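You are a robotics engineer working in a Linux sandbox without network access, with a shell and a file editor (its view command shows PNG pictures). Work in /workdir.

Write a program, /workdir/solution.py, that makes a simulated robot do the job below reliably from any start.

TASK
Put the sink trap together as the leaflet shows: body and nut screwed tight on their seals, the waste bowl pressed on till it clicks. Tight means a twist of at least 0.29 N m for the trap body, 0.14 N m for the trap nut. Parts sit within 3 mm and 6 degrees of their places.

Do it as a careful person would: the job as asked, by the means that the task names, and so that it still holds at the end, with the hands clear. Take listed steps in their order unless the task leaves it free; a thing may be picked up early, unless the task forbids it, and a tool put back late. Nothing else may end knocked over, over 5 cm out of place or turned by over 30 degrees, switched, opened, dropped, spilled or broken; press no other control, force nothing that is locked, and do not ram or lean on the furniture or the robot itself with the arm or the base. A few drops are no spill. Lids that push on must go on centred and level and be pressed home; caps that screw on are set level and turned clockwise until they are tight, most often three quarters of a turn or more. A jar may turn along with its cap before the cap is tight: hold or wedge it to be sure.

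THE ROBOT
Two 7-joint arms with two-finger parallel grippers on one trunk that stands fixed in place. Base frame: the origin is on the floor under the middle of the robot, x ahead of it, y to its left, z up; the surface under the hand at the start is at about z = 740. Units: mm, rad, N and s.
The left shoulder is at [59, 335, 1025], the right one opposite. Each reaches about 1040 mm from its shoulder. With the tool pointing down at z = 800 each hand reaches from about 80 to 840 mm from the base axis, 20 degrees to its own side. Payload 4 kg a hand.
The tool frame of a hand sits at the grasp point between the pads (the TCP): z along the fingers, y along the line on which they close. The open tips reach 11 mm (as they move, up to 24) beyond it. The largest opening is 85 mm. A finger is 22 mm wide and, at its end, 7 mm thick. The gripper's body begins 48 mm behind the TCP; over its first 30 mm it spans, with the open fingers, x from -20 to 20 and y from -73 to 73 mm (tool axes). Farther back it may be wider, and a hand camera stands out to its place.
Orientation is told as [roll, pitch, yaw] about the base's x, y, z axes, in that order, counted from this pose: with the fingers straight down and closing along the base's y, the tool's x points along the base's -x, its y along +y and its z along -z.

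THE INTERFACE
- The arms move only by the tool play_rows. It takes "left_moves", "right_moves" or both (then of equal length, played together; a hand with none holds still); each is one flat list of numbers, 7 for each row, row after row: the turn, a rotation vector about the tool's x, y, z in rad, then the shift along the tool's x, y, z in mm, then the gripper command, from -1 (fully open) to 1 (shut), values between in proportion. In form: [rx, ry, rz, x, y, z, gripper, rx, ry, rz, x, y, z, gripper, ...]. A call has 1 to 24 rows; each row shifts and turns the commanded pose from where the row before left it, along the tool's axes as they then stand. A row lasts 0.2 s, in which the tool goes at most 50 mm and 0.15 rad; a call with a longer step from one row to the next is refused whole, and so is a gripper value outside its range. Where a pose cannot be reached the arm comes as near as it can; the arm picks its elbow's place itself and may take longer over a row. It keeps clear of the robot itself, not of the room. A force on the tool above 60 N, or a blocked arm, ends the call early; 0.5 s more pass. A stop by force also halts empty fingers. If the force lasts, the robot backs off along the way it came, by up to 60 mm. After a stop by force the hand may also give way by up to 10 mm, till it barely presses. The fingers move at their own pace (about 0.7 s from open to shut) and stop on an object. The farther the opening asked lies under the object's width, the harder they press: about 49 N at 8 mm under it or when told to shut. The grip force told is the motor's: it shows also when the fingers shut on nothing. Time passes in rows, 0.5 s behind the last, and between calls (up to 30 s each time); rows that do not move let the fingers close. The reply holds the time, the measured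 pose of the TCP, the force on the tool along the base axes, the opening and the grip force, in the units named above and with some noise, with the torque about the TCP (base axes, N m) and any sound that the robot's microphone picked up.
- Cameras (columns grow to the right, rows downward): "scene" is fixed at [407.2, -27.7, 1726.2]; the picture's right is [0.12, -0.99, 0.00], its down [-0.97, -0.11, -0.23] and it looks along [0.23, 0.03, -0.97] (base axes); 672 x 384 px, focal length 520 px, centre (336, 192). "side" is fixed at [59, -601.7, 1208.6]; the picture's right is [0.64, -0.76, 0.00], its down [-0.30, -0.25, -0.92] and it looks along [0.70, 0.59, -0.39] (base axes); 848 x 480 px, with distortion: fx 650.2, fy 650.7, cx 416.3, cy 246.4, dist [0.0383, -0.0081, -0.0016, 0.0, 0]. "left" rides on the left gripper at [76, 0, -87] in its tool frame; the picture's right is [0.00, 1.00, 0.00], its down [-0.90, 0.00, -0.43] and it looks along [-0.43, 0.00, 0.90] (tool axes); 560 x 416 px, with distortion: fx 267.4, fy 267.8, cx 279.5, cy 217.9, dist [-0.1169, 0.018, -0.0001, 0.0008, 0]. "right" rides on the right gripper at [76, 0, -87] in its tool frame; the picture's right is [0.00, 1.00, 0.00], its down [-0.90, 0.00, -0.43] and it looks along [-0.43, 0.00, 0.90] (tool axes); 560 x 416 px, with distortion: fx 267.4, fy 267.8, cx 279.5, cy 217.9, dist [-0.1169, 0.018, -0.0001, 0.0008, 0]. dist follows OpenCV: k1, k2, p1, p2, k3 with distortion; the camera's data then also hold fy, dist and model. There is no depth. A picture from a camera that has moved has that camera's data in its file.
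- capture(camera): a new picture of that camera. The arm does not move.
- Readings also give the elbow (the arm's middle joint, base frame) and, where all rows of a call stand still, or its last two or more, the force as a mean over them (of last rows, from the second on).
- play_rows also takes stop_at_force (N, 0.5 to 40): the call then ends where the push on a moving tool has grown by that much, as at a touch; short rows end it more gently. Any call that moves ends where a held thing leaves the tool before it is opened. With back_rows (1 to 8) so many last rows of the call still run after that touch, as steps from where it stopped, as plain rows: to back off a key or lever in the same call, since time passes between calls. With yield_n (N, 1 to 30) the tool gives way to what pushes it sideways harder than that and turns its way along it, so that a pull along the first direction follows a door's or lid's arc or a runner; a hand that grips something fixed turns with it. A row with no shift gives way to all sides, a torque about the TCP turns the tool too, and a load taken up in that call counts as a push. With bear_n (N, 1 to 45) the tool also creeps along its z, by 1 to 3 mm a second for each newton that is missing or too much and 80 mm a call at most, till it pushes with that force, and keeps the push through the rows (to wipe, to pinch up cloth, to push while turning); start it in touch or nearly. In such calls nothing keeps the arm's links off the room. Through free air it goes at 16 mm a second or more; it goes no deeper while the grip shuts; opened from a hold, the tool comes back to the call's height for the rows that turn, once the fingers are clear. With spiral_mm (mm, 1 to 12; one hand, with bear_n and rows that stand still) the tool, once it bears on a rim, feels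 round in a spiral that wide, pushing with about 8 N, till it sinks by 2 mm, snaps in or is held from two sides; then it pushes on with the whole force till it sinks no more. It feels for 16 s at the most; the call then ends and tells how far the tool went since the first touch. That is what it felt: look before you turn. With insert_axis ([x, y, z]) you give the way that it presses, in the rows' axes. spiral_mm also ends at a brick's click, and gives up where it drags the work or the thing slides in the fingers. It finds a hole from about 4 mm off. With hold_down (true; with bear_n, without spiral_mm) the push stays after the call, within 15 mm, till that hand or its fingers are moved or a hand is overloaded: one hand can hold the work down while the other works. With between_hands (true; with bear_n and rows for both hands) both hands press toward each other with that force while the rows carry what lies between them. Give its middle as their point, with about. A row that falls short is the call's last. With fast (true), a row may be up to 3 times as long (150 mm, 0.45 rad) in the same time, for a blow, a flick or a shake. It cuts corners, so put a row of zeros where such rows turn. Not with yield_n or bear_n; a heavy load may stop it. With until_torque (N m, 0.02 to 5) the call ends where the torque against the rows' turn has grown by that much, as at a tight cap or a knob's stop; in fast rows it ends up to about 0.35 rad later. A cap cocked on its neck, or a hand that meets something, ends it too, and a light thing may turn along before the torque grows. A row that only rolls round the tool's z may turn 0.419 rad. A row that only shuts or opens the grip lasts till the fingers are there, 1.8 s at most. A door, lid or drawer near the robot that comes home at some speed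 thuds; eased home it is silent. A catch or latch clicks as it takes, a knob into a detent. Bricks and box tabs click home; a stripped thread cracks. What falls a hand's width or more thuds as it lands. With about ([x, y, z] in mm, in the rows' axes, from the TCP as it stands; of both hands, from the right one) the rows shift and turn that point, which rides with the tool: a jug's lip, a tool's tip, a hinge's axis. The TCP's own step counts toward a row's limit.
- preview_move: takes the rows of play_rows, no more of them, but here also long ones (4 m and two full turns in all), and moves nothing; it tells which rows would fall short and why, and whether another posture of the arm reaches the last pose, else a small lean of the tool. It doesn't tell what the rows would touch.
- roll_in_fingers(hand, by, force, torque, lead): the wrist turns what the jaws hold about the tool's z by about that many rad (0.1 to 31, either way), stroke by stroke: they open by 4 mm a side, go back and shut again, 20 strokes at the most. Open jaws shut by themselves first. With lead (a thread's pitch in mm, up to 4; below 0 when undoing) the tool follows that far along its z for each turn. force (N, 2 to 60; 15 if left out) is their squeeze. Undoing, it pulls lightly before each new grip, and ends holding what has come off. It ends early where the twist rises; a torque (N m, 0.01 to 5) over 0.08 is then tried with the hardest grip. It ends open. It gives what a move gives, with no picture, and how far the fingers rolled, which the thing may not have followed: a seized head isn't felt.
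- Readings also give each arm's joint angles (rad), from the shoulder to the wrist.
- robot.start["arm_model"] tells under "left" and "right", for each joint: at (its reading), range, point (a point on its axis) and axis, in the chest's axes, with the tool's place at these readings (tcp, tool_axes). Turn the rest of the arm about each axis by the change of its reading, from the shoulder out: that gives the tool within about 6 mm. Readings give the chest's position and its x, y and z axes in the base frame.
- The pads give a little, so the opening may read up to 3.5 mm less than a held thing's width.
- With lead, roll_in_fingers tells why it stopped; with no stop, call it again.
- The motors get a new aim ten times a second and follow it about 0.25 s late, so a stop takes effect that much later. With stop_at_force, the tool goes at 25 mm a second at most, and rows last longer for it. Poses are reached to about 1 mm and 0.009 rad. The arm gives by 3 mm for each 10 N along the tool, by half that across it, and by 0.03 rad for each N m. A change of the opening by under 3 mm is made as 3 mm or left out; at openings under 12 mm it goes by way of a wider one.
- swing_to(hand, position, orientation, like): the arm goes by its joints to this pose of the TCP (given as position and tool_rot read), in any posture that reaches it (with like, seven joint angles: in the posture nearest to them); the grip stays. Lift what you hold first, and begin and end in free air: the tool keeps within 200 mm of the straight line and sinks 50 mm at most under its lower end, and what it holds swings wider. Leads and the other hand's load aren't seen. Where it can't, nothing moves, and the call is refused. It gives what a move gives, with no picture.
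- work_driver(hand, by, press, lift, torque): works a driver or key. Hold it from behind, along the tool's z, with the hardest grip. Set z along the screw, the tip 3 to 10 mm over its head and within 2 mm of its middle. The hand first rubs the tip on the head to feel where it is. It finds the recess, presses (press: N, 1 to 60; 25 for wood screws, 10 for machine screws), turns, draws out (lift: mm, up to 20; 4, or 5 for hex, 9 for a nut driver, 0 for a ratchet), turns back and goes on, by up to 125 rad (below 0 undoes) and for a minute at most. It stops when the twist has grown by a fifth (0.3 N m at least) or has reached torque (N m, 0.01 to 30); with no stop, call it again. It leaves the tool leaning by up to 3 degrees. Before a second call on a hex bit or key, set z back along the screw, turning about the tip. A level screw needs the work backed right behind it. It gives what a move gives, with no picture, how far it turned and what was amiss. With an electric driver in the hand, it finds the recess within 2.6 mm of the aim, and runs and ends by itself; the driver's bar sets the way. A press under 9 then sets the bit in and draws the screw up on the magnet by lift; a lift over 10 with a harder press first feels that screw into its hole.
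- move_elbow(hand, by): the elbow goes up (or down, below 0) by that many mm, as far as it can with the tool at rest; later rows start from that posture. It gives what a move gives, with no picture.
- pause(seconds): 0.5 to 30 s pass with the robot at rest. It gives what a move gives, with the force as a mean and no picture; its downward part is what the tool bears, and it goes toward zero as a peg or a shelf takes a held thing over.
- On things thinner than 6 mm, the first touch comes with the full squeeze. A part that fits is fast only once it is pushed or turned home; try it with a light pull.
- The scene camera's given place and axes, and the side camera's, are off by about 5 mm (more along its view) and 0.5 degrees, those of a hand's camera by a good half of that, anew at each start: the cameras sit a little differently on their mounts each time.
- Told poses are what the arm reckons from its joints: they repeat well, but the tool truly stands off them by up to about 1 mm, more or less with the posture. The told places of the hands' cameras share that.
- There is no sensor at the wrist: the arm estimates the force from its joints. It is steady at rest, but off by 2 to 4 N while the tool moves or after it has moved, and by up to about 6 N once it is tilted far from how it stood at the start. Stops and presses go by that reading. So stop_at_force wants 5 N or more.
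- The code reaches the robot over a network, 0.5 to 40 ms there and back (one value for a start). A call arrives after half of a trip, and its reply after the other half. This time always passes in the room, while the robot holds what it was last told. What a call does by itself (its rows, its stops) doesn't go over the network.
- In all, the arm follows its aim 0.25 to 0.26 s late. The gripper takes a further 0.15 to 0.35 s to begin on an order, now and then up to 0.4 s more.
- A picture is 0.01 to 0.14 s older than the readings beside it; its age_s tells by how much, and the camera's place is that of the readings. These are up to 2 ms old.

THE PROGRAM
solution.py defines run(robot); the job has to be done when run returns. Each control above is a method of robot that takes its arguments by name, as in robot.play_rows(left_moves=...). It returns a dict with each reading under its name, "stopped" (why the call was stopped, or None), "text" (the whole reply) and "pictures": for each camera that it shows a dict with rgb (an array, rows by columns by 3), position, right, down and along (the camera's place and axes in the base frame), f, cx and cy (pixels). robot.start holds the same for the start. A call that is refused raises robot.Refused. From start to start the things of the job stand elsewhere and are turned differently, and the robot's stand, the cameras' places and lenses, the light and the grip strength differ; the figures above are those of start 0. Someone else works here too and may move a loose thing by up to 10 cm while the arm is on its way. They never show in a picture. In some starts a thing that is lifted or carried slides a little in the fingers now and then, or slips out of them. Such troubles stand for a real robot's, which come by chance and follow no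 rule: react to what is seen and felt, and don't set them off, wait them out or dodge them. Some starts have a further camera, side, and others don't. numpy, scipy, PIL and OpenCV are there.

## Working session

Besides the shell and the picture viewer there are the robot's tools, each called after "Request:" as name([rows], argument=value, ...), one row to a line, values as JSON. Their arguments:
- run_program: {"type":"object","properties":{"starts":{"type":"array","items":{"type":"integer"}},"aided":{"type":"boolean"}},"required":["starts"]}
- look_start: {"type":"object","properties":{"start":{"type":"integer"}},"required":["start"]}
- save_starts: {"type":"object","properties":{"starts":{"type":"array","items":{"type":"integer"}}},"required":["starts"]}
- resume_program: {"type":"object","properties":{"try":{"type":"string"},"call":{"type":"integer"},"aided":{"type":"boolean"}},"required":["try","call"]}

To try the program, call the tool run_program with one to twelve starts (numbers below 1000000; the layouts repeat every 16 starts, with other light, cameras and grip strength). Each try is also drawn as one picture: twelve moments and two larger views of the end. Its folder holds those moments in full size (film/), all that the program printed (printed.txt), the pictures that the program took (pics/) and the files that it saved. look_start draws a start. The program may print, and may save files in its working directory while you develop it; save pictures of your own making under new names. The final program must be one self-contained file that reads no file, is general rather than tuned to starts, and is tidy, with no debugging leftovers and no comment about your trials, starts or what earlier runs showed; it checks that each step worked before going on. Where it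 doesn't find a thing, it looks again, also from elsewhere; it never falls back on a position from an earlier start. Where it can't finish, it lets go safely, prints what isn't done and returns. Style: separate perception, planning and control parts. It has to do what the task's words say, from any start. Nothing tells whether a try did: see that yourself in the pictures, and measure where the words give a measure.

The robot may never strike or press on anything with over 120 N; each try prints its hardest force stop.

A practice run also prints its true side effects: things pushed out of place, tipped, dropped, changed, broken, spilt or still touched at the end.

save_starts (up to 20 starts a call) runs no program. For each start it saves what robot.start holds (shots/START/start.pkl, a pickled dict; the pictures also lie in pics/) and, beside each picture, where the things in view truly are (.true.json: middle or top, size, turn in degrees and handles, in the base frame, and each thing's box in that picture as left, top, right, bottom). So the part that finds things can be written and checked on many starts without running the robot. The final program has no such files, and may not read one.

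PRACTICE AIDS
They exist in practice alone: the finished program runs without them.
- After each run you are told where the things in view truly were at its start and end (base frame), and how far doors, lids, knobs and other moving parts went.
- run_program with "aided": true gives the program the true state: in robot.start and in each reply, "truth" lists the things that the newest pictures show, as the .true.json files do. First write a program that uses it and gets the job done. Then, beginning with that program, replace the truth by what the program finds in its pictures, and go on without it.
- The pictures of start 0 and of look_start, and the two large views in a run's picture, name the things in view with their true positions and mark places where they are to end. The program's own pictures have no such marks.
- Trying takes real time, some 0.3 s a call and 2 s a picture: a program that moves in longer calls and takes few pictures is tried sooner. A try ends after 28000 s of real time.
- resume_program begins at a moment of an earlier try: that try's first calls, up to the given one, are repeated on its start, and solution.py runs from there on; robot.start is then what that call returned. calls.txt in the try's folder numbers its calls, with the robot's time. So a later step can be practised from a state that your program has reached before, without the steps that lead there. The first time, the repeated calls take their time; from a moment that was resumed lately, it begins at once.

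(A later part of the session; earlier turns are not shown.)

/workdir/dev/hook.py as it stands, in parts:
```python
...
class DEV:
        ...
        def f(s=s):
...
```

Request:
run_program(starts=[3,0,8], aided=true)

```text
start 3: the program ran to its end; ended at 632 s after 444 calls; force stops 0; side effects: none; picture: runs/035_start3/film.png
truly, at the start (base frame, mm): trap cup middle [625.0, 40.0, 767.0], turned 70.0 degrees; cup seal middle [587.0, 227.0, 754.0], turned -90.0 degrees; dip pipe middle [687.0, 213.0, 794.0], turned -90.0 degrees; pipe seal middle [587.0, 323.0, 755.0], turned -90.0 degrees; waste strainer middle [683.0, -129.0, 752.0], turned -90.0 degrees; waste stopper middle [587.0, -223.0, 760.0], turned -90.0 degrees; trap body middle [679.0, 308.0, 781.0], turned -90.0 degrees; trap nut middle [587.0, -127.0, 755.0], turned -90.0 degrees; waste bowl middle [683.0, -221.0, 765.0], turned -90.0 degrees; parts tray middle [635.0, -175.0, 746.0], turned -90.0 degrees; parts tray middle [635.0, 275.0, 746.0], turned -90.0 degrees; leaflet middle [889.0, -25.0, 873.0], turned -78.0 degrees
truly, at the end (base frame, mm): trap cup middle [420.0, 0.0, 767.0], turned 75.0 degrees; cup seal middle [421.0, 0.0, 779.0], turned -86.0 degrees; dip pipe middle [420.0, 0.0, 861.0], turned -101.0 degrees; pipe seal middle [456.0, 106.0, 743.0], turned -92.0 degrees; waste strainer middle [683.0, -129.0, 752.0], turned -90.0 degrees; waste stopper middle [587.0, -223.0, 760.0], turned -90.0 degrees; trap body middle [421.0, -13.0, 818.0], turned -89.0 degrees; trap nut middle [587.0, -127.0, 755.0], turned -90.0 degrees; waste bowl middle [683.0, -221.0, 765.0], turned -90.0 degrees; parts tray middle [635.0, 275.0, 746.0], turned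 -90.0 degrees; parts tray middle [635.0, -175.0, 746.0], turned -90.0 degrees; drying peg middle [355.0, -261.0, 550.0], turned -90.0 degrees; parts tray middle [460.0, -285.0, 512.0], turned -90.0 degrees; measuring cap middle [368.0, -351.0, 515.0], turned -90.0 degrees; leaflet middle [889.0, -25.0, 873.0], turned -78.0 degrees
 4.  895.9] tilt0.1 err[ -31.8 -101.   155.7] tt0
[394  568.0]   search 394l 0.4s: seal 0.66 [458.1 107.2 749. ] tilt0.0 err[2.1 2.2 8.8] tt0
[396  571.3]   find_near 396l 0.1s: seal 0.67 [454.9 105.3 746.2] tilt0.0 err[-1.1  0.3  6. ] tt0
[399  577.1]   find_near 399l 0.1s: seal 0.65 [455.5 105.1 740.4] tilt0.0 err[-0.5  0.1  0.2] tt0
[405  583.2]   d_in_hand 405l 0.1s: seal 0.34 [451.8 104.4 748.3] tilt4.5 err[-4.  -0.6  8.1] tt0
[405  583.2] TROUBLE the pipe seal is not in the fingers
fit pipe seal: the pipe seal is not in the fingers
[408  587.4] ===== fit_pipe_seal
[411  589.2]   find_near 411l 0.1s: seal 0.81 [456.3 105.3 738.7] tilt0.0 err[ 0.3  0.3 -1.5] tt0
[414  595.2]   find_near 414l 0.0s: seal 0.65 [456.4 105.8 739. ] tilt0.0 err[ 0.4  0.8 -1.2] tt0
[420  601.0]   d_in_hand 420l 0.1s: seal 0.36 [451.6 104.9 747.8] tilt4.9 err[-3.1 -0.1  7.6] tt0
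[424  607.1]   _and_load 423l,424r 0.6s: trap 0.62 [420.4   0.2 740. ] tilt0.0 sp-89 err[ 0.4  0.2 -0. ] tt0 || seal 0.00 [418.5  -0.1 915.6] tilt0.1 err[ -36.5 -105.1  175.4] tt0
[424  607.1] TROUBLE the pipe seal is not in the fingers
fit pipe seal: the pipe seal is not in the fingers
[427  611.0] ===== fit_pipe_seal
[430  612.2]   and_rider 429l,430r 1.0s: trap 0.62 [420.4   0.1 739.9] tilt0.0 sp-89 err[ 0.4  0.1 -0.1] tt0 || seal 0.00 [424.4   4.  895.9] tilt0.1 err[ -30.6 -101.   155.7] tt0
[433  617.1]   search 433l 0.4s: seal 0.64 [456.8 108.6 749.7] tilt0.0 err[1.8 3.6 9.5] tt0
[435  620.2]   find_near 435l 0.1s: seal 0.65 [453.4 105.8 747. ] tilt0.0 err[-1.6  0.8  6.8] tt0
[438  626.0]   find_near 438l 0.1s: seal 0.69 [454.8 105.4 740.6] tilt0.0 err[-0.2  0.4  0.4] tt0
[444  632.1]   d_in_hand 444l 0.1s: seal 0.33 [451.2 104.4 749.1] tilt5.2 err[-4.6 -1.6  8.9] tt0
[444  632.1] TROUBLE the pipe seal is not in the fingers
fit pipe seal: the pipe seal is not in the fingers
Not done: fit pipe seal, fit nut, fit bowl, fit strainer, fit stopper, stand clear
real 811 cpu 39 pics 113
  T trap cup [420.0, 0.0, 767.0] [740.0, 794.0] tilt 0;  T cup seal [421.0, 0.0, 779.0] [776.0, 781.0] tilt 0;  T trap body [421.0, -13.0, 818.0] [781.0, 855.0] tilt 0;  T dip pipe [420.0, 0.0, 861.0] [811.0, 911.0] tilt 0;  T pipe seal [456.0, 106.0, 743.0] [740.0, 746.0] tilt 0;  T trap nut [587.0, -127.0, 755.0] [744.0, 766.0] tilt 0;  T waste bowl [683.0, -221.0, 765.0] [744.0, 786.0] tilt 0;  T waste strainer [683.0, -129.0, 752.0] [744.0, 761.0] tilt 0;  T waste stopper [587.0, -223.0, 760.0] [744.0, 776.0] tilt 0;

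start 0: the program ran to its end; ended at 991 s after 624 calls; force stops 0; side effects: trap stopper is still touched; picture: runs/035_start0/film.png
truly, at the start (base frame, mm): trap cup middle [624.0, -96.0, 767.0], turned -7.0 degrees; cup seal middle [598.0, 141.0, 754.0], turned -92.0 degrees; dip pipe middle [697.0, 123.0, 794.0], turned -92.0 degrees; pipe seal middle [602.0, 237.0, 755.0], turned -92.0 degrees; waste strainer middle [702.0, -248.0, 752.0], turned -96.0 degrees; waste stopper middle [597.0, -332.0, 760.0], turned -96.0 degrees; trap body middle [693.0, 217.0, 781.0], turned -92.0 degrees; trap nut middle [607.0, -236.0, 755.0], turned -96.0 degrees; waste bowl middle [693.0, -339.0, 765.0], turned -96.0 degrees; parts tray middle [648.0, 187.0, 746.0], turned -92.0 degrees; parts tray middle [650.0, -289.0, 746.0], turned -96.0 degrees
truly, at the end (base frame, mm): trap cup middle [462.0, 99.0, 769.0], turned 15.0 degrees; cup seal middle [463.0, 88.0, 770.0], turned -173.0 degrees; dip pipe middle [474.0, 6.0, 768.0], turned -173.0 degrees; pipe seal middle [473.0, 9.0, 767.0], turned -173.0 degrees; waste strainer middle [641.0, -367.0, 757.0], turned 60.0 degrees; waste stopper middle [416.0, 1.0, 973.0], turned -148.0 degrees; trap body middle [455.0, 47.0, 765.0], turned -173.0 degrees; trap nut middle [473.0, 13.0, 767.0], turned -173.0 degrees; waste bowl middle [481.0, -49.0, 768.0], turned -173.0 degrees; parts tray middle [648.0, 187.0, 746.0], turned -92.0 degrees; rinsing trough middle [342.0, 285.0, 525.0], turned -90.0 degrees; parts tray middle [460.0, 285.0, 506.0], turned -90.0 degrees
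 not where it was
fit stopper: the trap is not where it was
[560  906.4] ===== fit_stopper
[563  907.8]   find_near 563r 0.1s: stopper 0.71 [ 385.6 -139.7  739.1] tilt0.0 err[-0.4  1.3 -1. ] tt0
[566  913.1]   find_near 566r 0.0s: stopper 0.68 [ 386.1 -139.6  739.1] tilt0.0 err[ 0.1  1.4 -1. ] tt0
[574  920.5]   d_in_hand 574r 0.1s: stopper 0.68 [ 386.1 -139.3  761.2] tilt0.4 err[ 0.2  0.6 -0.9] tt1
[577  924.8]   _and_load 576r,577l 1.1s: trap 0.06 [424.7  -7.3 740. ] tilt0.0 sp-98 err[ -37.3 -106.3   -2. ] tt91 || stopper 0.74 [418.2   2.2 953.3] tilt0.4 err[ 0.1  1.3 -0.8] tt1
[577  924.8] TROUBLE the trap is not where it was
fit stopper: the trap is not where it was
[584  939.6] ===== fit_stopper
[587  941.1]   find_near 587r 0.0s: stopper 0.70 [ 384.2 -139.4  739.4] tilt0.0 err[-0.8  0.6 -0.7] tt0
[590  946.3]   find_near 590r 0.0s: stopper 0.68 [ 384.5 -139.3  739.6] tilt0.0 err[-0.5  0.7 -0.5] tt0
[596  952.3]   d_in_hand 596r 0.0s: stopper 0.62 [ 386.  -138.9  759.6] tilt0.3 err[ 1.1  1.1 -2.5] tt1
[599  956.9]   _and_load 598r,599l 1.1s: trap 0.08 [417.8   9.9 739.9] tilt0.0 sp-94 err[-44.2 -89.1  -2.1] tt91 || stopper 0.69 [416.9   2.6 956.8] tilt0.7 err[-0.2  0.5  0.7] tt1
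[599  956.9] TROUBLE the trap is not where it was
fit stopper: the trap is not where it was
[606  971.7] ===== fit_stopper
[609  973.2]   find_near 609r 0.0s: stopper 0.70 [ 383.9 -140.9  739.6] tilt0.0 err[-0.1  1.1 -0.5] tt0
[612  978.0]   find_near 612r 0.0s: stopper 0.70 [ 384.2 -140.7  739.1] tilt0.0 err[ 0.2  1.3 -1. ] tt0
[621  986.2]   d_in_hand 621r 0.1s: stopper 0.59 [ 386.2 -140.3  760.5] tilt0.4 err[ 1.3  0.7 -2.6] tt1
[624  990.4]   _and_load 623r,624l 1.1s: trap 0.08 [417.5  10.5 739.9] tilt0.0 sp-94 err[-44.5 -88.5  -2.1] tt91 || stopper 0.69 [416.    2.1 957. ] tilt0.4 err[-0.1  1.  -0.1] tt1
[624  990.4] TROUBLE the trap is not where it was
fit stopper: the trap is not where it was
Not done: fit stopper, stand clear
real 1533 cpu 53 pics 150
  T trap cup [462.0, 99.0, 769.0] [736.0, 803.0] tilt 91;  T cup seal [463.0, 88.0, 770.0] [734.0, 806.0] tilt 91;  T trap body [455.0, 47.0, 765.0] [728.0, 803.0] tilt 91;  T dip pipe [474.0, 6.0, 768.0] [748.0, 787.0] tilt 89;  T pipe seal [473.0, 9.0, 767.0] [743.0, 792.0] tilt 91;  T trap nut [473.0, 13.0, 767.0] [739.0, 796.0] tilt 91;  T waste bowl [481.0, -49.0, 768.0] [734.0, 802.0] tilt 89;  T waste strainer [641.0, -367.0, 757.0] [742.0, 772.0] tilt 171;  T waste stopper [416.0, 1.0, 973.0] [956.0, 989.0] tilt 1;

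start 8: the program ran to its end; ended at 217 s after 176 calls; force stops 0; side effects: trap cup is still touched; picture: runs/035_start8/film.png
truly, at the start (base frame, mm): trap cup middle [632.0, -28.0, 767.0], turned -149.0 degrees; cup seal middle [571.0, 191.0, 754.0], turned -109.0 degrees; dip pipe middle [661.0, 145.0, 794.0], turned -109.0 degrees; pipe seal middle [602.0, 282.0, 755.0], turned -109.0 degrees; waste strainer middle [678.0, -195.0, 752.0], turned -85.0 degrees; waste stopper middle [590.0, -297.0, 760.0], turned -85.0 degrees; trap body middle [684.0, 237.0, 781.0], turned -109.0 degrees; trap nut middle [583.0, -201.0, 755.0], turned -85.0 degrees; waste bowl middle [686.0, -287.0, 765.0], turned -85.0 degrees; parts tray middle [632.0, 221.0, 746.0], turned -109.0 degrees; parts tray middle [634.0, -245.0, 746.0], turned -85.0 degrees
truly, at the end (base frame, mm): trap cup middle [388.0, -145.0, 796.0], turned -146.0 degrees; cup seal middle [571.0, 191.0, 754.0], turned -109.0 degrees; dip pipe middle [661.0, 145.0, 794.0], turned -109.0 degrees; pipe seal middle [602.0, 282.0, 755.0], turned -109.0 degrees; waste strainer middle [678.0, -195.0, 752.0], turned -85.0 degrees; waste stopper middle [590.0, -297.0, 760.0], turned -85.0 degrees; trap body middle [684.0, 237.0, 781.0], turned -109.0 degrees; trap nut middle [583.0, -201.0, 755.0], turned -85.0 degrees; waste bowl middle [686.0, -287.0, 765.0], turned -85.0 degrees; parts tray middle [634.0, -245.0, 746.0], turned -85.0 degrees; parts tray middle [632.0, 221.0, 746.0], turned -109.0 degrees
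out cup: the trap cup does not sit in the fingers as it should
[118  151.3] ===== set_out_cup
[120  152.0]   find_near 120r 0.1s: cup 0.81 [ 385.  -145.4  735.5] tilt0.0 err[-2.  -3.4 -4.5] tt0
[123  153.7]   find_near 123r 0.1s: cup 0.82 [ 385.3 -145.4  733.9] tilt0.0 err[-1.7 -3.4 -6.1] tt0
[126  158.1]   find_near 126r 0.1s: cup 0.76 [ 385.9 -145.7  733.4] tilt0.0 err[-1.1 -3.7 -6.6] tt0
[132  165.6]   d_in_hand 132r 0.1s: cup 0.22 [ 384.3 -145.9  762.2] tilt0.6 err[-3.5 -0.7 -5.8] tt0
[132  165.6] TROUBLE the trap cup does not sit in the fingers as it should
set out cup: the trap cup does not sit in the fingers as it should
[140  177.2] ===== set_out_cup
[142  177.9]   find_near 142r 0.2s: cup 0.82 [ 385.1 -142.   735.6] tilt0.0 err[-1.9 -3.  -4.4] tt0
[145  179.5]   find_near 145r 0.1s: cup 0.81 [ 385.3 -142.4  734. ] tilt0.0 err[-1.7 -3.4 -6. ] tt0
[148  183.8]   find_near 148r 0.1s: cup 0.74 [ 385.7 -142.6  733.6] tilt0.0 err[-1.3 -3.6 -6.4] tt0
[154  191.2]   d_in_hand 154r 0.1s: cup 0.23 [ 385.2 -143.1  762.7] tilt0.6 err[-3.1 -1.1 -5.3] tt0
[154  191.2] TROUBLE the trap cup does not sit in the fingers as it should
set out cup: the trap cup does not sit in the fingers as it should
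[162  203.2] ===== set_out_cup
[164  203.9]   find_near 164r 0.1s: cup 0.82 [ 385.6 -145.4  735.7] tilt0.0 err[-2.4 -3.4 -4.3] tt0
[167  205.7]   find_near 167r 0.1s: cup 0.79 [ 386.  -145.6  734.2] tilt0.0 err[-2.  -3.6 -5.8] tt0
[170  210.0]   find_near 170r 0.1s: cup 0.76 [ 386.7 -145.6  733.6] tilt0.0 err[-1.3 -3.6 -6.4] tt0
[176  217.4]   d_in_hand 176r 0.2s: cup 0.23 [ 384.6 -145.8  762.8] tilt0.6 err[-3.1 -0.9 -6.2] tt1
[176  217.4] TROUBLE the trap cup does not sit in the fingers as it should
set out cup: the trap cup does not sit in the fingers as it should
Not done: set out cup, fit cup seal, fit body, tighten body, turn spout away, fit pipe, fit pipe seal, fit nut, fit bowl, fit strainer, fit stopper, stand clear
real 247 cpu 14 pics 33
  T trap cup [388.0, -145.0, 796.0] [768.0, 823.0] tilt 1;  T cup seal [571.0, 191.0, 754.0] [752.0, 757.0] tilt 0;  T trap body [684.0, 237.0, 781.0] [744.0, 818.0] tilt 0;  T dip pipe [661.0, 145.0, 794.0] [744.0, 844.0] tilt 0;  T pipe seal [602.0, 282.0, 755.0] [752.0, 758.0] tilt 0;  T trap nut [583.0, -201.0, 755.0] [744.0, 766.0] tilt 0;  T waste bowl [686.0, -287.0, 765.0] [744.0, 786.0] tilt 0;  T waste strainer [678.0, -195.0, 752.0] [744.0, 761.0] tilt 0;  T waste stopper [590.0, -297.0, 760.0] [744.0, 776.0] tilt 0;
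```

```bash
cd /workdir; for s in 3 0 8; do echo "#### $s"; grep -E "=====|TROUBLE|  ! |calibrate|tight" runs/035_start$s/printed.txt | cut -c1-250 | head -48; done; ls -la --time-style=full-iso runs/035_start*/printed.txt
```

```text
#### 3
[  1    1.1] ===== get_ready
[ 12   24.9] ===== set_out_cup
[ 44   63.6]   calibrate [0.54, -0.6, -1.65] [0.04, -0.03, -0.13] 0.69
[ 62   86.1]   calibrate [3.08, -0.21, -2.08] [-0.27, 0.14, 0.08] 0.68
[ 63   87.3] ===== fit_cup_seal
[105  143.2] ===== fit_body
[117  159.4] TROUBLE the trap body is not in the fingers
[120  163.7] ===== fit_body
[212  323.0] ===== tighten_body
The trap body is tight: 0.61 N m.
[245  373.8] ===== turn_spout_away
[263  399.8] ===== fit_pipe
[288  431.7] ===== fit_pipe_seal
   ! [303  458.8] play l n22  [419.7, 1.4, 947.1] [-0.003, 0.071, -0.005] F[-0.4, 1.8, -1.3] T-0.06 g38.4  heard: thud
[305  458.8] TROUBLE the pipe seal is not in the fingers
[308  462.6] ===== fit_pipe_seal
[326  484.9] TROUBLE the pipe seal is not in the fingers
[329  489.1] ===== fit_pipe_seal
[341  502.7] TROUBLE the pipe seal is not in the fingers
[344  506.8] ===== fit_pipe_seal
[361  527.4] TROUBLE the pipe seal is not in the fingers
[364  531.3] ===== fit_pipe_seal
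[385  558.1] TROUBLE the pipe seal is not in the fingers
[388  562.0] ===== fit_pipe_seal
[405  583.2] TROUBLE the pipe seal is not in the fingers
[408  587.4] ===== fit_pipe_seal
[424  607.1] TROUBLE the pipe seal is not in the fingers
[427  611.0] ===== fit_pipe_seal
[444  632.1] TROUBLE the pipe seal is not in the fingers
#### 0
[  1    1.1] ===== get_ready
[ 12   24.1] ===== set_out_cup
[ 45   64.5]   calibrate [1.76, 1.04, -1.79] [-0.09, 0.0, 0.01] 0.74
[ 63   87.4]   calibrate [-1.39, 1.07, 0.72] [0.05, 0.07, -0.01] 0.72
[ 64   88.6] ===== fit_cup_seal
[ 93  126.3] ===== fit_body
[180  282.2] ===== tighten_body
The trap body is tight: 0.55 N m.
[213  329.6] ===== turn_spout_away
[231  355.9] ===== fit_pipe
[264  393.5] ===== fit_pipe_seal
[301  444.7] ===== fit_nut
   ! [349  613.9] roll r n0 {'by': 9.0, 'force': 20, 'lead': 3.0, 'torque': 0.2} [418.4, 0.1, 872.6] [-0.004, -0.004, -3.07] F[-1.5, 1.1, 1.1] T-0.15 g73.1 the twist at the wrist rose to the torque asked for fingers rolled: 0.75 | strokes: 3
The trap nut is tight: 0.38 N m.
[363  636.5] ===== fit_bowl
   ! [396  679.1] play r n8 {'bear_n': 24} [419.0, 1.7, 959.8] [-0.003, -0.009, 0.001] F[-2.6, -2.9, 23.6] T0.03 g43.6  heard: snap
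   ! [397  680.2] play r n4  [418.9, 1.4, 959.7] [-0.005, -0.003, 0.002] F[-0.9, 0.2, 1.6] T-0.03 g45.4 stopped in row 2 (right hand): the held thing left the tool; the commanded pose is now the measured one 
[397  680.2] TROUBLE the right arm was stopped: stopped in row 2 (right hand): the held thing left the tool; the commanded pose is now the measured one
[399  682.4] ===== fit_bowl
[405  686.5] ===== fit_strainer
[446  735.0] ===== fit_stopper
[464  761.2] TROUBLE the trap is not where it was
[471  775.8] ===== fit_stopper
[486  793.7] TROUBLE the trap is not where it was
[493  808.4] ===== fit_stopper
[508  825.7] TROUBLE the trap is not where it was
[515  840.7] ===== fit_stopper
[530  857.5] TROUBLE the trap is not where it was
[537  872.0] ===== fit_stopper
[553  890.0] TROUBLE the trap is not where it was
[560  906.4] ===== fit_stopper
[577  924.8] TROUBLE the trap is not where it was
[584  939.6] ===== fit_stopper
[599  956.9] TROUBLE the trap is not where it was
[606  971.7] ===== fit_stopper
[624  990.4] TROUBLE the trap is not where it was
#### 8
[  1    1.1] ===== get_ready
[ 12   24.0] ===== set_out_cup
[ 26   41.1] TROUBLE the trap cup does not sit in the fingers as it should
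[ 34   55.2] ===== set_out_cup
   ! [ 47   69.2] play r n6  [388.0, -142.1, 801.7] [0.002, 0.002, -0.002] F[-0.7, 0.0, -0.7] T0.15 g48.0 stopped in row 6 (right hand): the held thing left the tool; the commanded pose is now the measured one 
[ 47   69.2] TROUBLE the trap cup slipped out of the fingers
[ 51   74.0] ===== set_out_cup
[ 65   87.8] TROUBLE the trap cup does not sit in the fingers as it should
[ 73   99.6] ===== set_out_cup
[ 88  114.3] TROUBLE the trap cup does not sit in the fingers as it should
[ 96  125.8] ===== set_out_cup
[110  139.9] TROUBLE the trap cup does not sit in the fingers as it should
[118  151.3] ===== set_out_cup
[132  165.6] TROUBLE the trap cup does not sit in the fingers as it should
[140  177.2] ===== set_out_cup
[154  191.2] TROUBLE the trap cup does not sit in the fingers as it should
[162  203.2] ===== set_out_cup
[176  217.4] TROUBLE the trap cup does not sit in the fingers as it should
Not done: set out cup, fit cup seal, fit body, tighten body, turn spout away, fit pipe, fit pipe seal, fit nut, fit bowl, fit strainer, fit stopper, stand clear
-rw-r--r-- 1 agent agent 17180 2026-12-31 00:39:38.097731267 +0000 runs/035_start0/printed.txt
-rw-r--r-- 1 agent agent 13049 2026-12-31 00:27:36.945700850 +0000 runs/035_start3/printed.txt
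-rw-r--r-- 1 agent agent  6847 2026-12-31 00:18:12.485677043 +0000 runs/035_start8/printed.txt
```

```bash
cd /workdir; cat > dev/seg.sh <<'EOF'
#!/bin/bash
# seg.sh run from to : merged moves and prints
d=$(ls -d /workdir/runs/$1* | head -1)
cat <(sed 's/ j\[.*//' $d/moves.txt) <(grep -E '^\[' $d/printed.txt) | awk -v a=$2 -v b=$3 '{s=$0; sub(/^\[ */,"",s); split(s,f," "); n=f[1]+0; if (n>=a && n<=b) print n "\t" $0}' | sort -s -n -k1,1 | cut -f2- | sed "s/the commanded pose is now the measured one//; s/the force on the tool changed by as much as was asked.*/TOUCH/; s/'stop_at_force'/saf/; s/(left hand): //; s/(right hand): //" | cut -c1-${4:-230}
EOF
chmod +x dev/seg.sh; dev/seg.sh 035_start0 364 466
```

```text
[364  637.7] play r n1  [479.8, -250.0, 1000.1] [0.003, 0.002, 0.0] F[-1.2, 0.1, -0.5] T-0.11 g76.3  
[365  640.8] play r n13  [690.3, -340.7, 890.0] [-0.003, -0.004, 0.0] F[-0.9, -0.9, 0.4] T0.12 g76.3  
[366  640.8]   find_near 366r 0.1s: bowl 0.64 [ 692.3 -338.6  744.4] tilt0.0 err[-0.7  0.4  0.3] tt0
[367  641.7] play r n1  [692.8, -338.2, 889.6] [-0.001, -0.004, 0.002] F[-1.9, -0.8, -0.3] T-0.04 g76.3  
[368  645.6] play r n16 {saf: 10.0} [692.6, -339.0, 815.0] [-0.004, 0.005, 0.0] F[-0.8, 1.1, 1.0] T0.07 g76.3  
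[369  645.6]   find_near 369r 0.1s: bowl 0.55 [ 692.4 -338.   744.8] tilt0.0 err[-0.6  1.   0.7] tt0
[370  646.5] play r n1  [692.3, -337.9, 814.9] [-0.004, 0.005, 0.002] F[-1.0, 1.0, 1.0] T-0.01 g76.3  
[371  648.2] play r n6 {saf: 7.0} [692.8, -338.1, 788.9] [-0.002, -0.002, 0.002] F[-0.7, 0.1, -0.1] T0.06 g76.3  
[372  648.9] play r n1  [693.1, -338.1, 789.1] [-0.002, -0.004, 0.002] F[-1.0, 0.2, 0.2] T0.06 g76.3  
[373  650.8] play r n1  [693.0, -337.6, 788.6] [0.004, -0.002, -0.004] F[-0.8, 0.5, -0.3] T-0.09 g57.2  
[374  652.3] play r n5  [693.1, -338.0, 807.1] [0.004, -0.002, -0.004] F[0.2, 0.6, -0.3] T-0.2 g57.2  
[375  652.3]   d_in_hand 375r 0.2s: bowl 0.56 [ 692.7 -337.3  763.1] tilt0.3 err[-0.4  0.6 -0. ] tt0
[376  656.2] play r n16  [507.4, -109.0, 822.7] [0.0, 0.002, 0.003] F[-0.9, 0.7, -0.5] T-0.22 g57.2  
[377  660.0] play r n16  [419.0, 0.2, 969.8] [0.002, 0.003, 0.003] F[-1.3, 0.5, 0.0] T-0.14 g57.2  
[379  660.0]   _and_load 378r,379l 0.7s: trap 0.65 [418.4   0.9 740.1] tilt0.0 sp-93 err[-0.6  0.9  0.1] tt0 || bowl 0.61 [418.4   1.2 926.1] tilt0.1 err[-0.6  1.2  0. ] tt0
[380  661.9] play r n3  [419.4, -0.1, 958.5] [0.002, 0.004, -0.003] F[-1.3, 0.5, -0.3] T0.03 g57.2  
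[381  662.6] play r n1  [419.0, -0.1, 959.7] [0.002, 0.004, -0.003] F[-1.9, 0.0, -0.6] T-0.07 g57.2  
[383  662.6]   _and_load 382r,383l 0.7s: trap 0.65 [418.4   0.7 740. ] tilt0.0 sp-93 err[-0.6  0.7 -0. ] tt0 || bowl 0.62 [418.5   0.6 915.2] tilt0.1 err[-0.5  0.7  0.1] tt0
[384  666.2] play r n11 {saf: 7.0} [418.5, 0.0, 940.5] [0.002, 0.002, -0.005] F[-0.9, -1.1, 3.4] T0.04 g57.2  
[385  667.3] play r n1  [418.4, -0.2, 938.3] [0.002, 0.002, -0.005] F[-0.4, -0.2, -0.2] T0.02 g76.0  
[386  668.6] play r n4  [418.2, 0.1, 966.9] [0.004, 0.002, -0.005] F[-0.3, 0.6, 0.0] T-0.2 g76.0  
[388  668.6]   and_rider 387r,388l 0.7s: trap 0.64 [418.4   0.5 740. ] tilt0.0 sp-92 err[-0.6  0.5 -0. ] tt0 || bowl 0.66 [418.2   0.9 896.5] tilt0.3 err[-0.9  0.8  0.4] tt0
[389  670.5] play r n1  [418.3, -0.1, 966.2] [0.002, 0.002, -0.005] F[-0.3, 0.7, 0.1] T-0.2 g44.6  
[390  671.3] play r n1  [419.0, 0.1, 964.4] [0.002, 0.002, 0.003] F[0.8, 0.0, 0.5] T-0.05 g44.6  
[391  672.0] play r n1  [419.2, 0.0, 965.3] [0.002, 0.002, 0.003] F[1.0, -0.2, 0.9] T-0.09 g44.6  
[392  672.7] play r n1  [417.9, 0.8, 964.1] [0.002, 0.002, 0.005] F[0.4, -0.2, 1.1] T-0.07 g44.6  
[393  673.5] play r n1  [418.4, 0.5, 965.6] [-0.006, -0.009, 0.006] F[0.4, 0.2, 0.3] T-0.11 g44.6  
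[394  674.8] play r n4 {saf: 7.0} [418.5, 1.4, 960.6] [-0.006, -0.009, 0.004] F[-0.7, -0.6, 5.7] T-0.05 g44.6  
[395  676.9] play r n8 {'bear_n': 16} [418.9, 1.8, 960.3] [-0.004, -0.01, 0.006] F[-2.1, -1.6, 16.1] T-0.05 g45.7  
[396  679.1] play r n8 {'bear_n': 24} [419.0, 1.7, 959.8] [-0.003, -0.009, 0.001] F[-2.6, -2.9, 23.6] T0.03 g43.6  heard: snap
[397  680.2] play r n4  [418.9, 1.4, 959.7] [-0.005, -0.003, 0.002] F[-0.9, 0.2, 1.6] T-0.03 g45.4 stopped in row 2 the held thing left the tool;  
[397  680.2] TROUBLE the right arm was stopped: stopped in row 2 the held thing left the tool; 
[398  681.4] play r n3  [418.6, 1.5, 983.1] [-0.005, -0.003, 0.002] F[-1.0, 1.4, -0.6] T-0.17 g45.4  
[399  682.4] paus r n0 {'seconds': 0.5} [418.7, 1.4, 983.0] [-0.007, -0.003, 0.002] F[-1.0, 1.4, -0.5] T-0.17 g45.4  
[399  682.4] ===== fit_bowl
[400  683.1] play r n1  [417.7, 0.3, 983.2] [0.002, -0.004, 0.002] F[-0.5, 2.1, -0.1] T-0.12 g45.4  
[402  683.1]   and_rider 401r,402l 1.4s: trap 0.66 [418.5   0.6 739.9] tilt0.0 sp-93 err[-0.5  0.6 -0.1] tt0 || bowl 0.64 [418.4   1.2 895. ] tilt0.1 err[-0.7  1.2 -0.1] tt0
[404  683.1]   and_rider 403r,404l 0.7s: trap 0.65 [418.4   0.8 739.9] tilt0.0 sp-92 err[-0.6  0.8 -0.1] tt0 || bowl 0.65 [418.2   1.5 895.2] tilt0.5 err[-0.8  1.3  0.1] tt0
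[405  686.5] paus r n0 {'seconds': 0.5} [417.8, 0.3, 983.2] [0.002, -0.002, 0.002] F[-0.6, 2.1, -0.1] T-0.12 g45.4  
[405  686.5] ===== fit_strainer
[406  687.6] play l n3  [418.2, 115.9, 887.3] [-0.003, 1.419, 1.571] F[1.6, 0.4, -1.9] T-0.54 g85.3  
[407  688.9] play r n1  [417.8, 0.3, 983.2] [0.002, -0.002, 0.002] F[-0.5, 2.0, -0.3] T-0.12 g77.0  
[408  693.3] play r n19  [699.3, -249.1, 890.1] [0.0, -0.002, 0.002] F[-0.2, 0.5, 0.1] T0.06 g77.0  
[409  693.3]   find_near 409r 0.1s: strainer 0.80 [ 702.2 -246.9  742.6] tilt0.0 err[ 0.2  1.1 -0.9] tt0
[410  694.1] play r n1  [701.2, -247.0, 890.0] [0.0, -0.002, 0.003] F[-0.4, 0.4, -0.5] T-0.04 g77.0  
[411  698.5] play r n19 {saf: 10.0} [702.3, -247.4, 797.2] [0.0, -0.002, 0.002] F[-1.3, 0.5, -1.3] T0.02 g77.0  
[412  698.5]   find_near 412r 0.1s: strainer 0.74 [ 702.1 -246.6  744. ] tilt0.0 err[0.1 1.4 0.5] tt0
[413  699.3] play r n1  [702.1, -246.1, 796.6] [0.0, -0.002, 0.003] F[-1.6, 0.8, -1.6] T0.03 g77.0  
[414  700.9] play r n5 {saf: 7.0} [701.6, -246.5, 772.6] [0.0, -0.002, -0.005] F[-1.3, -0.1, 0.5] T0.0 g77.0  
[415  701.6] play r n1  [701.6, -246.6, 772.6] [0.0, -0.002, -0.005] F[-1.2, -0.2, 0.5] T0.0 g77.0  
[416  703.4] play r n1  [701.6, -246.7, 772.6] [0.0, 0.005, -0.006] F[-1.7, 0.1, 0.0] T0.01 g58.3  
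[417  705.0] play r n5  [702.3, -246.8, 790.9] [0.0, 0.005, -0.006] F[-0.4, 0.1, -0.6] T-0.23 g58.3  
[418  705.0]   d_in_hand 418r 0.1s: strainer 0.65 [ 703.2 -246.1  762.5] tilt0.2 err[ 0.2  0.8 -0. ] tt0
[419  708.5] play r n14  [493.3, -66.8, 796.2] [0.0, 0.004, 0.002] F[-1.5, 0.0, -0.1] T-0.26 g58.3  
[420  711.8] play r n14  [416.2, -0.6, 979.4] [0.0, 0.004, 0.002] F[0.3, -0.3, -0.5] T-0.07 g58.3  
[422  711.8]   _and_load 421r,422l 0.9s: trap 0.62 [417.9   1.4 740.1] tilt0.0 sp-92 err[-1.1  1.4  0.1] tt0 || strainer 0.63 [417.3   0.2 951.2] tilt0.3 err[-0.7  1.2 -0.3] tt0
[423  714.0] play r n3  [417.6, 0.7, 969.0] [-0.002, 0.012, 0.002] F[-1.1, -0.1, 0.3] T-0.04 g58.3  
[424  714.7] play r n1  [417.3, 1.0, 970.1] [-0.002, 0.012, 0.002] F[-1.6, 0.1, 0.3] T-0.05 g58.3  
[425  715.4] play r n1  [417.5, 1.0, 969.0] [-0.002, 0.012, 0.002] F[-1.2, 0.1, -0.2] T-0.01 g58.3  
[426  716.1] play r n1  [417.0, 0.6, 970.3] [-0.002, 0.012, 0.002] F[-0.6, -0.1, 0.1] T-0.1 g58.3  
[428  716.1]   _and_load 427r,428l 0.9s: trap 0.62 [417.9   1.4 739.9] tilt0.0 sp-92 err[-1.1  1.4 -0.1] tt0 || strainer 0.62 [416.8   1.5 942.5] tilt1.0 err[-1.1  1.5  1. ] tt0
[429  717.9] play r n1  [417.0, 0.8, 968.6] [-0.001, -0.005, 0.002] F[-0.6, -0.6, 0.3] T0.0 g58.3  
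[430  718.6] play r n1  [418.2, 1.2, 969.6] [0.001, -0.005, 0.002] F[-0.1, -0.6, -0.3] T-0.05 g58.3  
[431  719.6] play r n1  [417.2, 0.2, 968.3] [-0.007, -0.007, -0.007] F[-0.3, 0.1, -0.6] T-0.09 g58.3  
[432  720.3] play r n1  [417.2, 1.0, 969.2] [-0.004, -0.005, -0.005] F[-1.1, -0.6, -1.3] T-0.06 g58.3  
[433  721.0] play r n1  [417.2, 0.8, 969.2] [-0.005, -0.005, -0.005] F[-1.1, -0.6, -1.4] T-0.06 g58.3  
[434  721.8] play r n1  [418.4, 0.0, 969.1] [-0.005, -0.005, 0.004] F[-0.8, -0.5, -0.3] T-0.07 g58.3  
[435  722.7] play r n1  [417.9, 0.3, 968.9] [-0.005, -0.005, 0.004] F[-0.2, -0.1, -0.5] T-0.11 g58.3  
[437  722.7]   _and_load 436r,437l 0.9s: trap 0.62 [418.    1.7 739.9] tilt0.0 sp-92 err[-1.   1.7 -0.1] tt0 || strainer 0.61 [418.6   1.2 941.1] tilt0.1 err[-1.4  1.2  0.6] tt1
[438  724.4] play r n1  [416.9, 1.3, 968.5] [-0.005, -0.005, 0.004] F[-0.1, 0.3, -0.7] T0.02 g58.3  
[439  725.1] play r n1  [417.1, 0.9, 969.3] [0.002, -0.003, -0.002] F[0.1, 0.7, -1.6] T-0.07 g58.3  
[440  728.0] play r n11 {saf: 7.0} [417.4, 1.0, 954.3] [0.0, -0.005, -0.002] F[-0.8, 0.7, -1.3] T-0.03 g58.3 stopped in row 11 TOUCH
[441  730.1] play r n8 {'bear_n': 10.0} [417.7, 1.2, 951.3] [-0.002, -0.009, -0.003] F[-2.3, -0.7, 9.5] T0.02 g58.3  
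[442  731.8] play r n1  [417.6, 1.2, 951.4] [-0.002, -0.01, -0.003] F[-1.2, 1.1, -1.5] T0.05 g77.0  
[443  733.0] play r n3  [417.6, 0.5, 964.1] [-0.002, -0.01, -0.002] F[-0.4, 1.1, -0.5] T-0.25 g77.0  
[445  733.0]   and_rider 444r,445l 0.9s: trap 0.64 [418.2   1.5 740. ] tilt0.0 sp-93 err[-0.8  1.5 -0. ] tt0 || strainer 0.67 [418.4   1.5 923.1] tilt0.8 err[-0.6  0.6 -0.4] tt0
[446  735.0] paus r n0 {'seconds': 0.5} [417.7, 0.5, 963.9] [-0.002, -0.01, -0.003] F[-0.4, 1.0, -0.4] T-0.25 g77.0  
[446  735.0] ===== fit_stopper
[447  736.4] play r n1  [417.7, 0.5, 964.1] [-0.002, -0.01, -0.003] F[-0.7, 0.6, 0.1] T-0.21 g32.0  
[448  741.3] play r n18  [594.9, -332.1, 888.9] [0.002, 0.007, -0.002] F[-0.9, -0.3, -0.1] T-0.08 g32.0  
[449  741.3]   find_near 449r 0.0s: stopper 0.67 [ 599.1 -342.3  742.6] tilt0.0 err[ 0.1  0.7 -1.5] tt0
[450  742.3] play r n2  [598.6, -342.3, 888.9] [0.004, -0.002, -0.001] F[-1.5, 0.6, 0.0] T-0.08 g32.0  
[451  746.3] play r n17 {saf: 10.0} [598.1, -342.5, 809.0] [0.002, -0.002, 0.0] F[-0.8, 0.6, -0.1] T0.06 g32.0  
[452  746.3]   find_near 452r 0.0s: stopper 0.67 [ 599.5 -342.3  743.8] tilt0.0 err[ 0.5  0.7 -0.3] tt0
[453  747.1] play r n1  [599.0, -342.4, 809.0] [0.004, -0.002, 0.0] F[-1.0, 0.5, -0.2] T-0.06 g32.0  
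[454  748.7] play r n5 {saf: 7.0} [599.0, -342.9, 783.9] [-0.007, 0.005, 0.0] F[-1.8, 1.0, 0.7] T0.0 g32.0  
[455  749.4] play r n1  [599.0, -343.0, 784.4] [-0.007, 0.005, 0.0] F[-1.9, 1.0, 0.7] T0.0 g32.0  
[456  750.3] play r n1  [598.7, -342.1, 786.1] [0.002, -0.004, 0.0] F[-1.9, 0.5, 0.1] T-0.06 g32.0  
[457  751.0] play r n1  [599.8, -341.9, 784.4] [0.004, -0.002, 0.0] F[-1.8, 0.6, 0.6] T-0.02 g32.0  
[458  752.4] play r n1  [599.8, -342.0, 784.5] [0.004, -0.002, 0.0] F[-1.6, 0.4, 1.1] T0.01 g14.0  
[459  754.0] play r n5  [599.8, -342.2, 802.7] [0.004, -0.004, 0.0] F[-1.3, 0.7, -0.8] T-0.09 g14.0  
[460  754.0]   d_in_hand 460r 0.1s: stopper 0.65 [ 599.9 -341.7  761. ] tilt0.5 err[ 1.   0.2 -1.1] tt0
[461  757.9] play r n15  [466.5, -91.3, 809.1] [0.002, -0.002, 0.0] F[-0.8, 0.4, -0.9] T-0.21 g14.0  
[462  761.2] play r n14  [418.4, 1.8, 994.6] [-0.005, -0.005, 0.0] F[-1.3, 0.4, -0.9] T-0.07 g14.0  
[464  761.2]   _and_load 463r,464l 1.1s: trap 0.06 [424.5  -7.5 740. ] tilt0.0 sp-98 err[ -37.5 -106.5   -2. ] tt91 || stopper 0.73 [418.3   2.5 954. ] tilt0.2 err[ 0.3  1.6 -0.1] tt1
[464  761.2] TROUBLE the trap is not where it was
[465  763.5] play r n2  [418.1, 1.3, 1010.3] [-0.003, -0.005, 0.0] F[-0.8, 0.6, -0.3] T-0.2 g14.0  
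[466  767.5] play r n17  [385.1, -141.2, 802.6] [-0.005, -0.005, 0.002] F[-1.1, -0.7, 0.3] T-0.03 g14.0  
```

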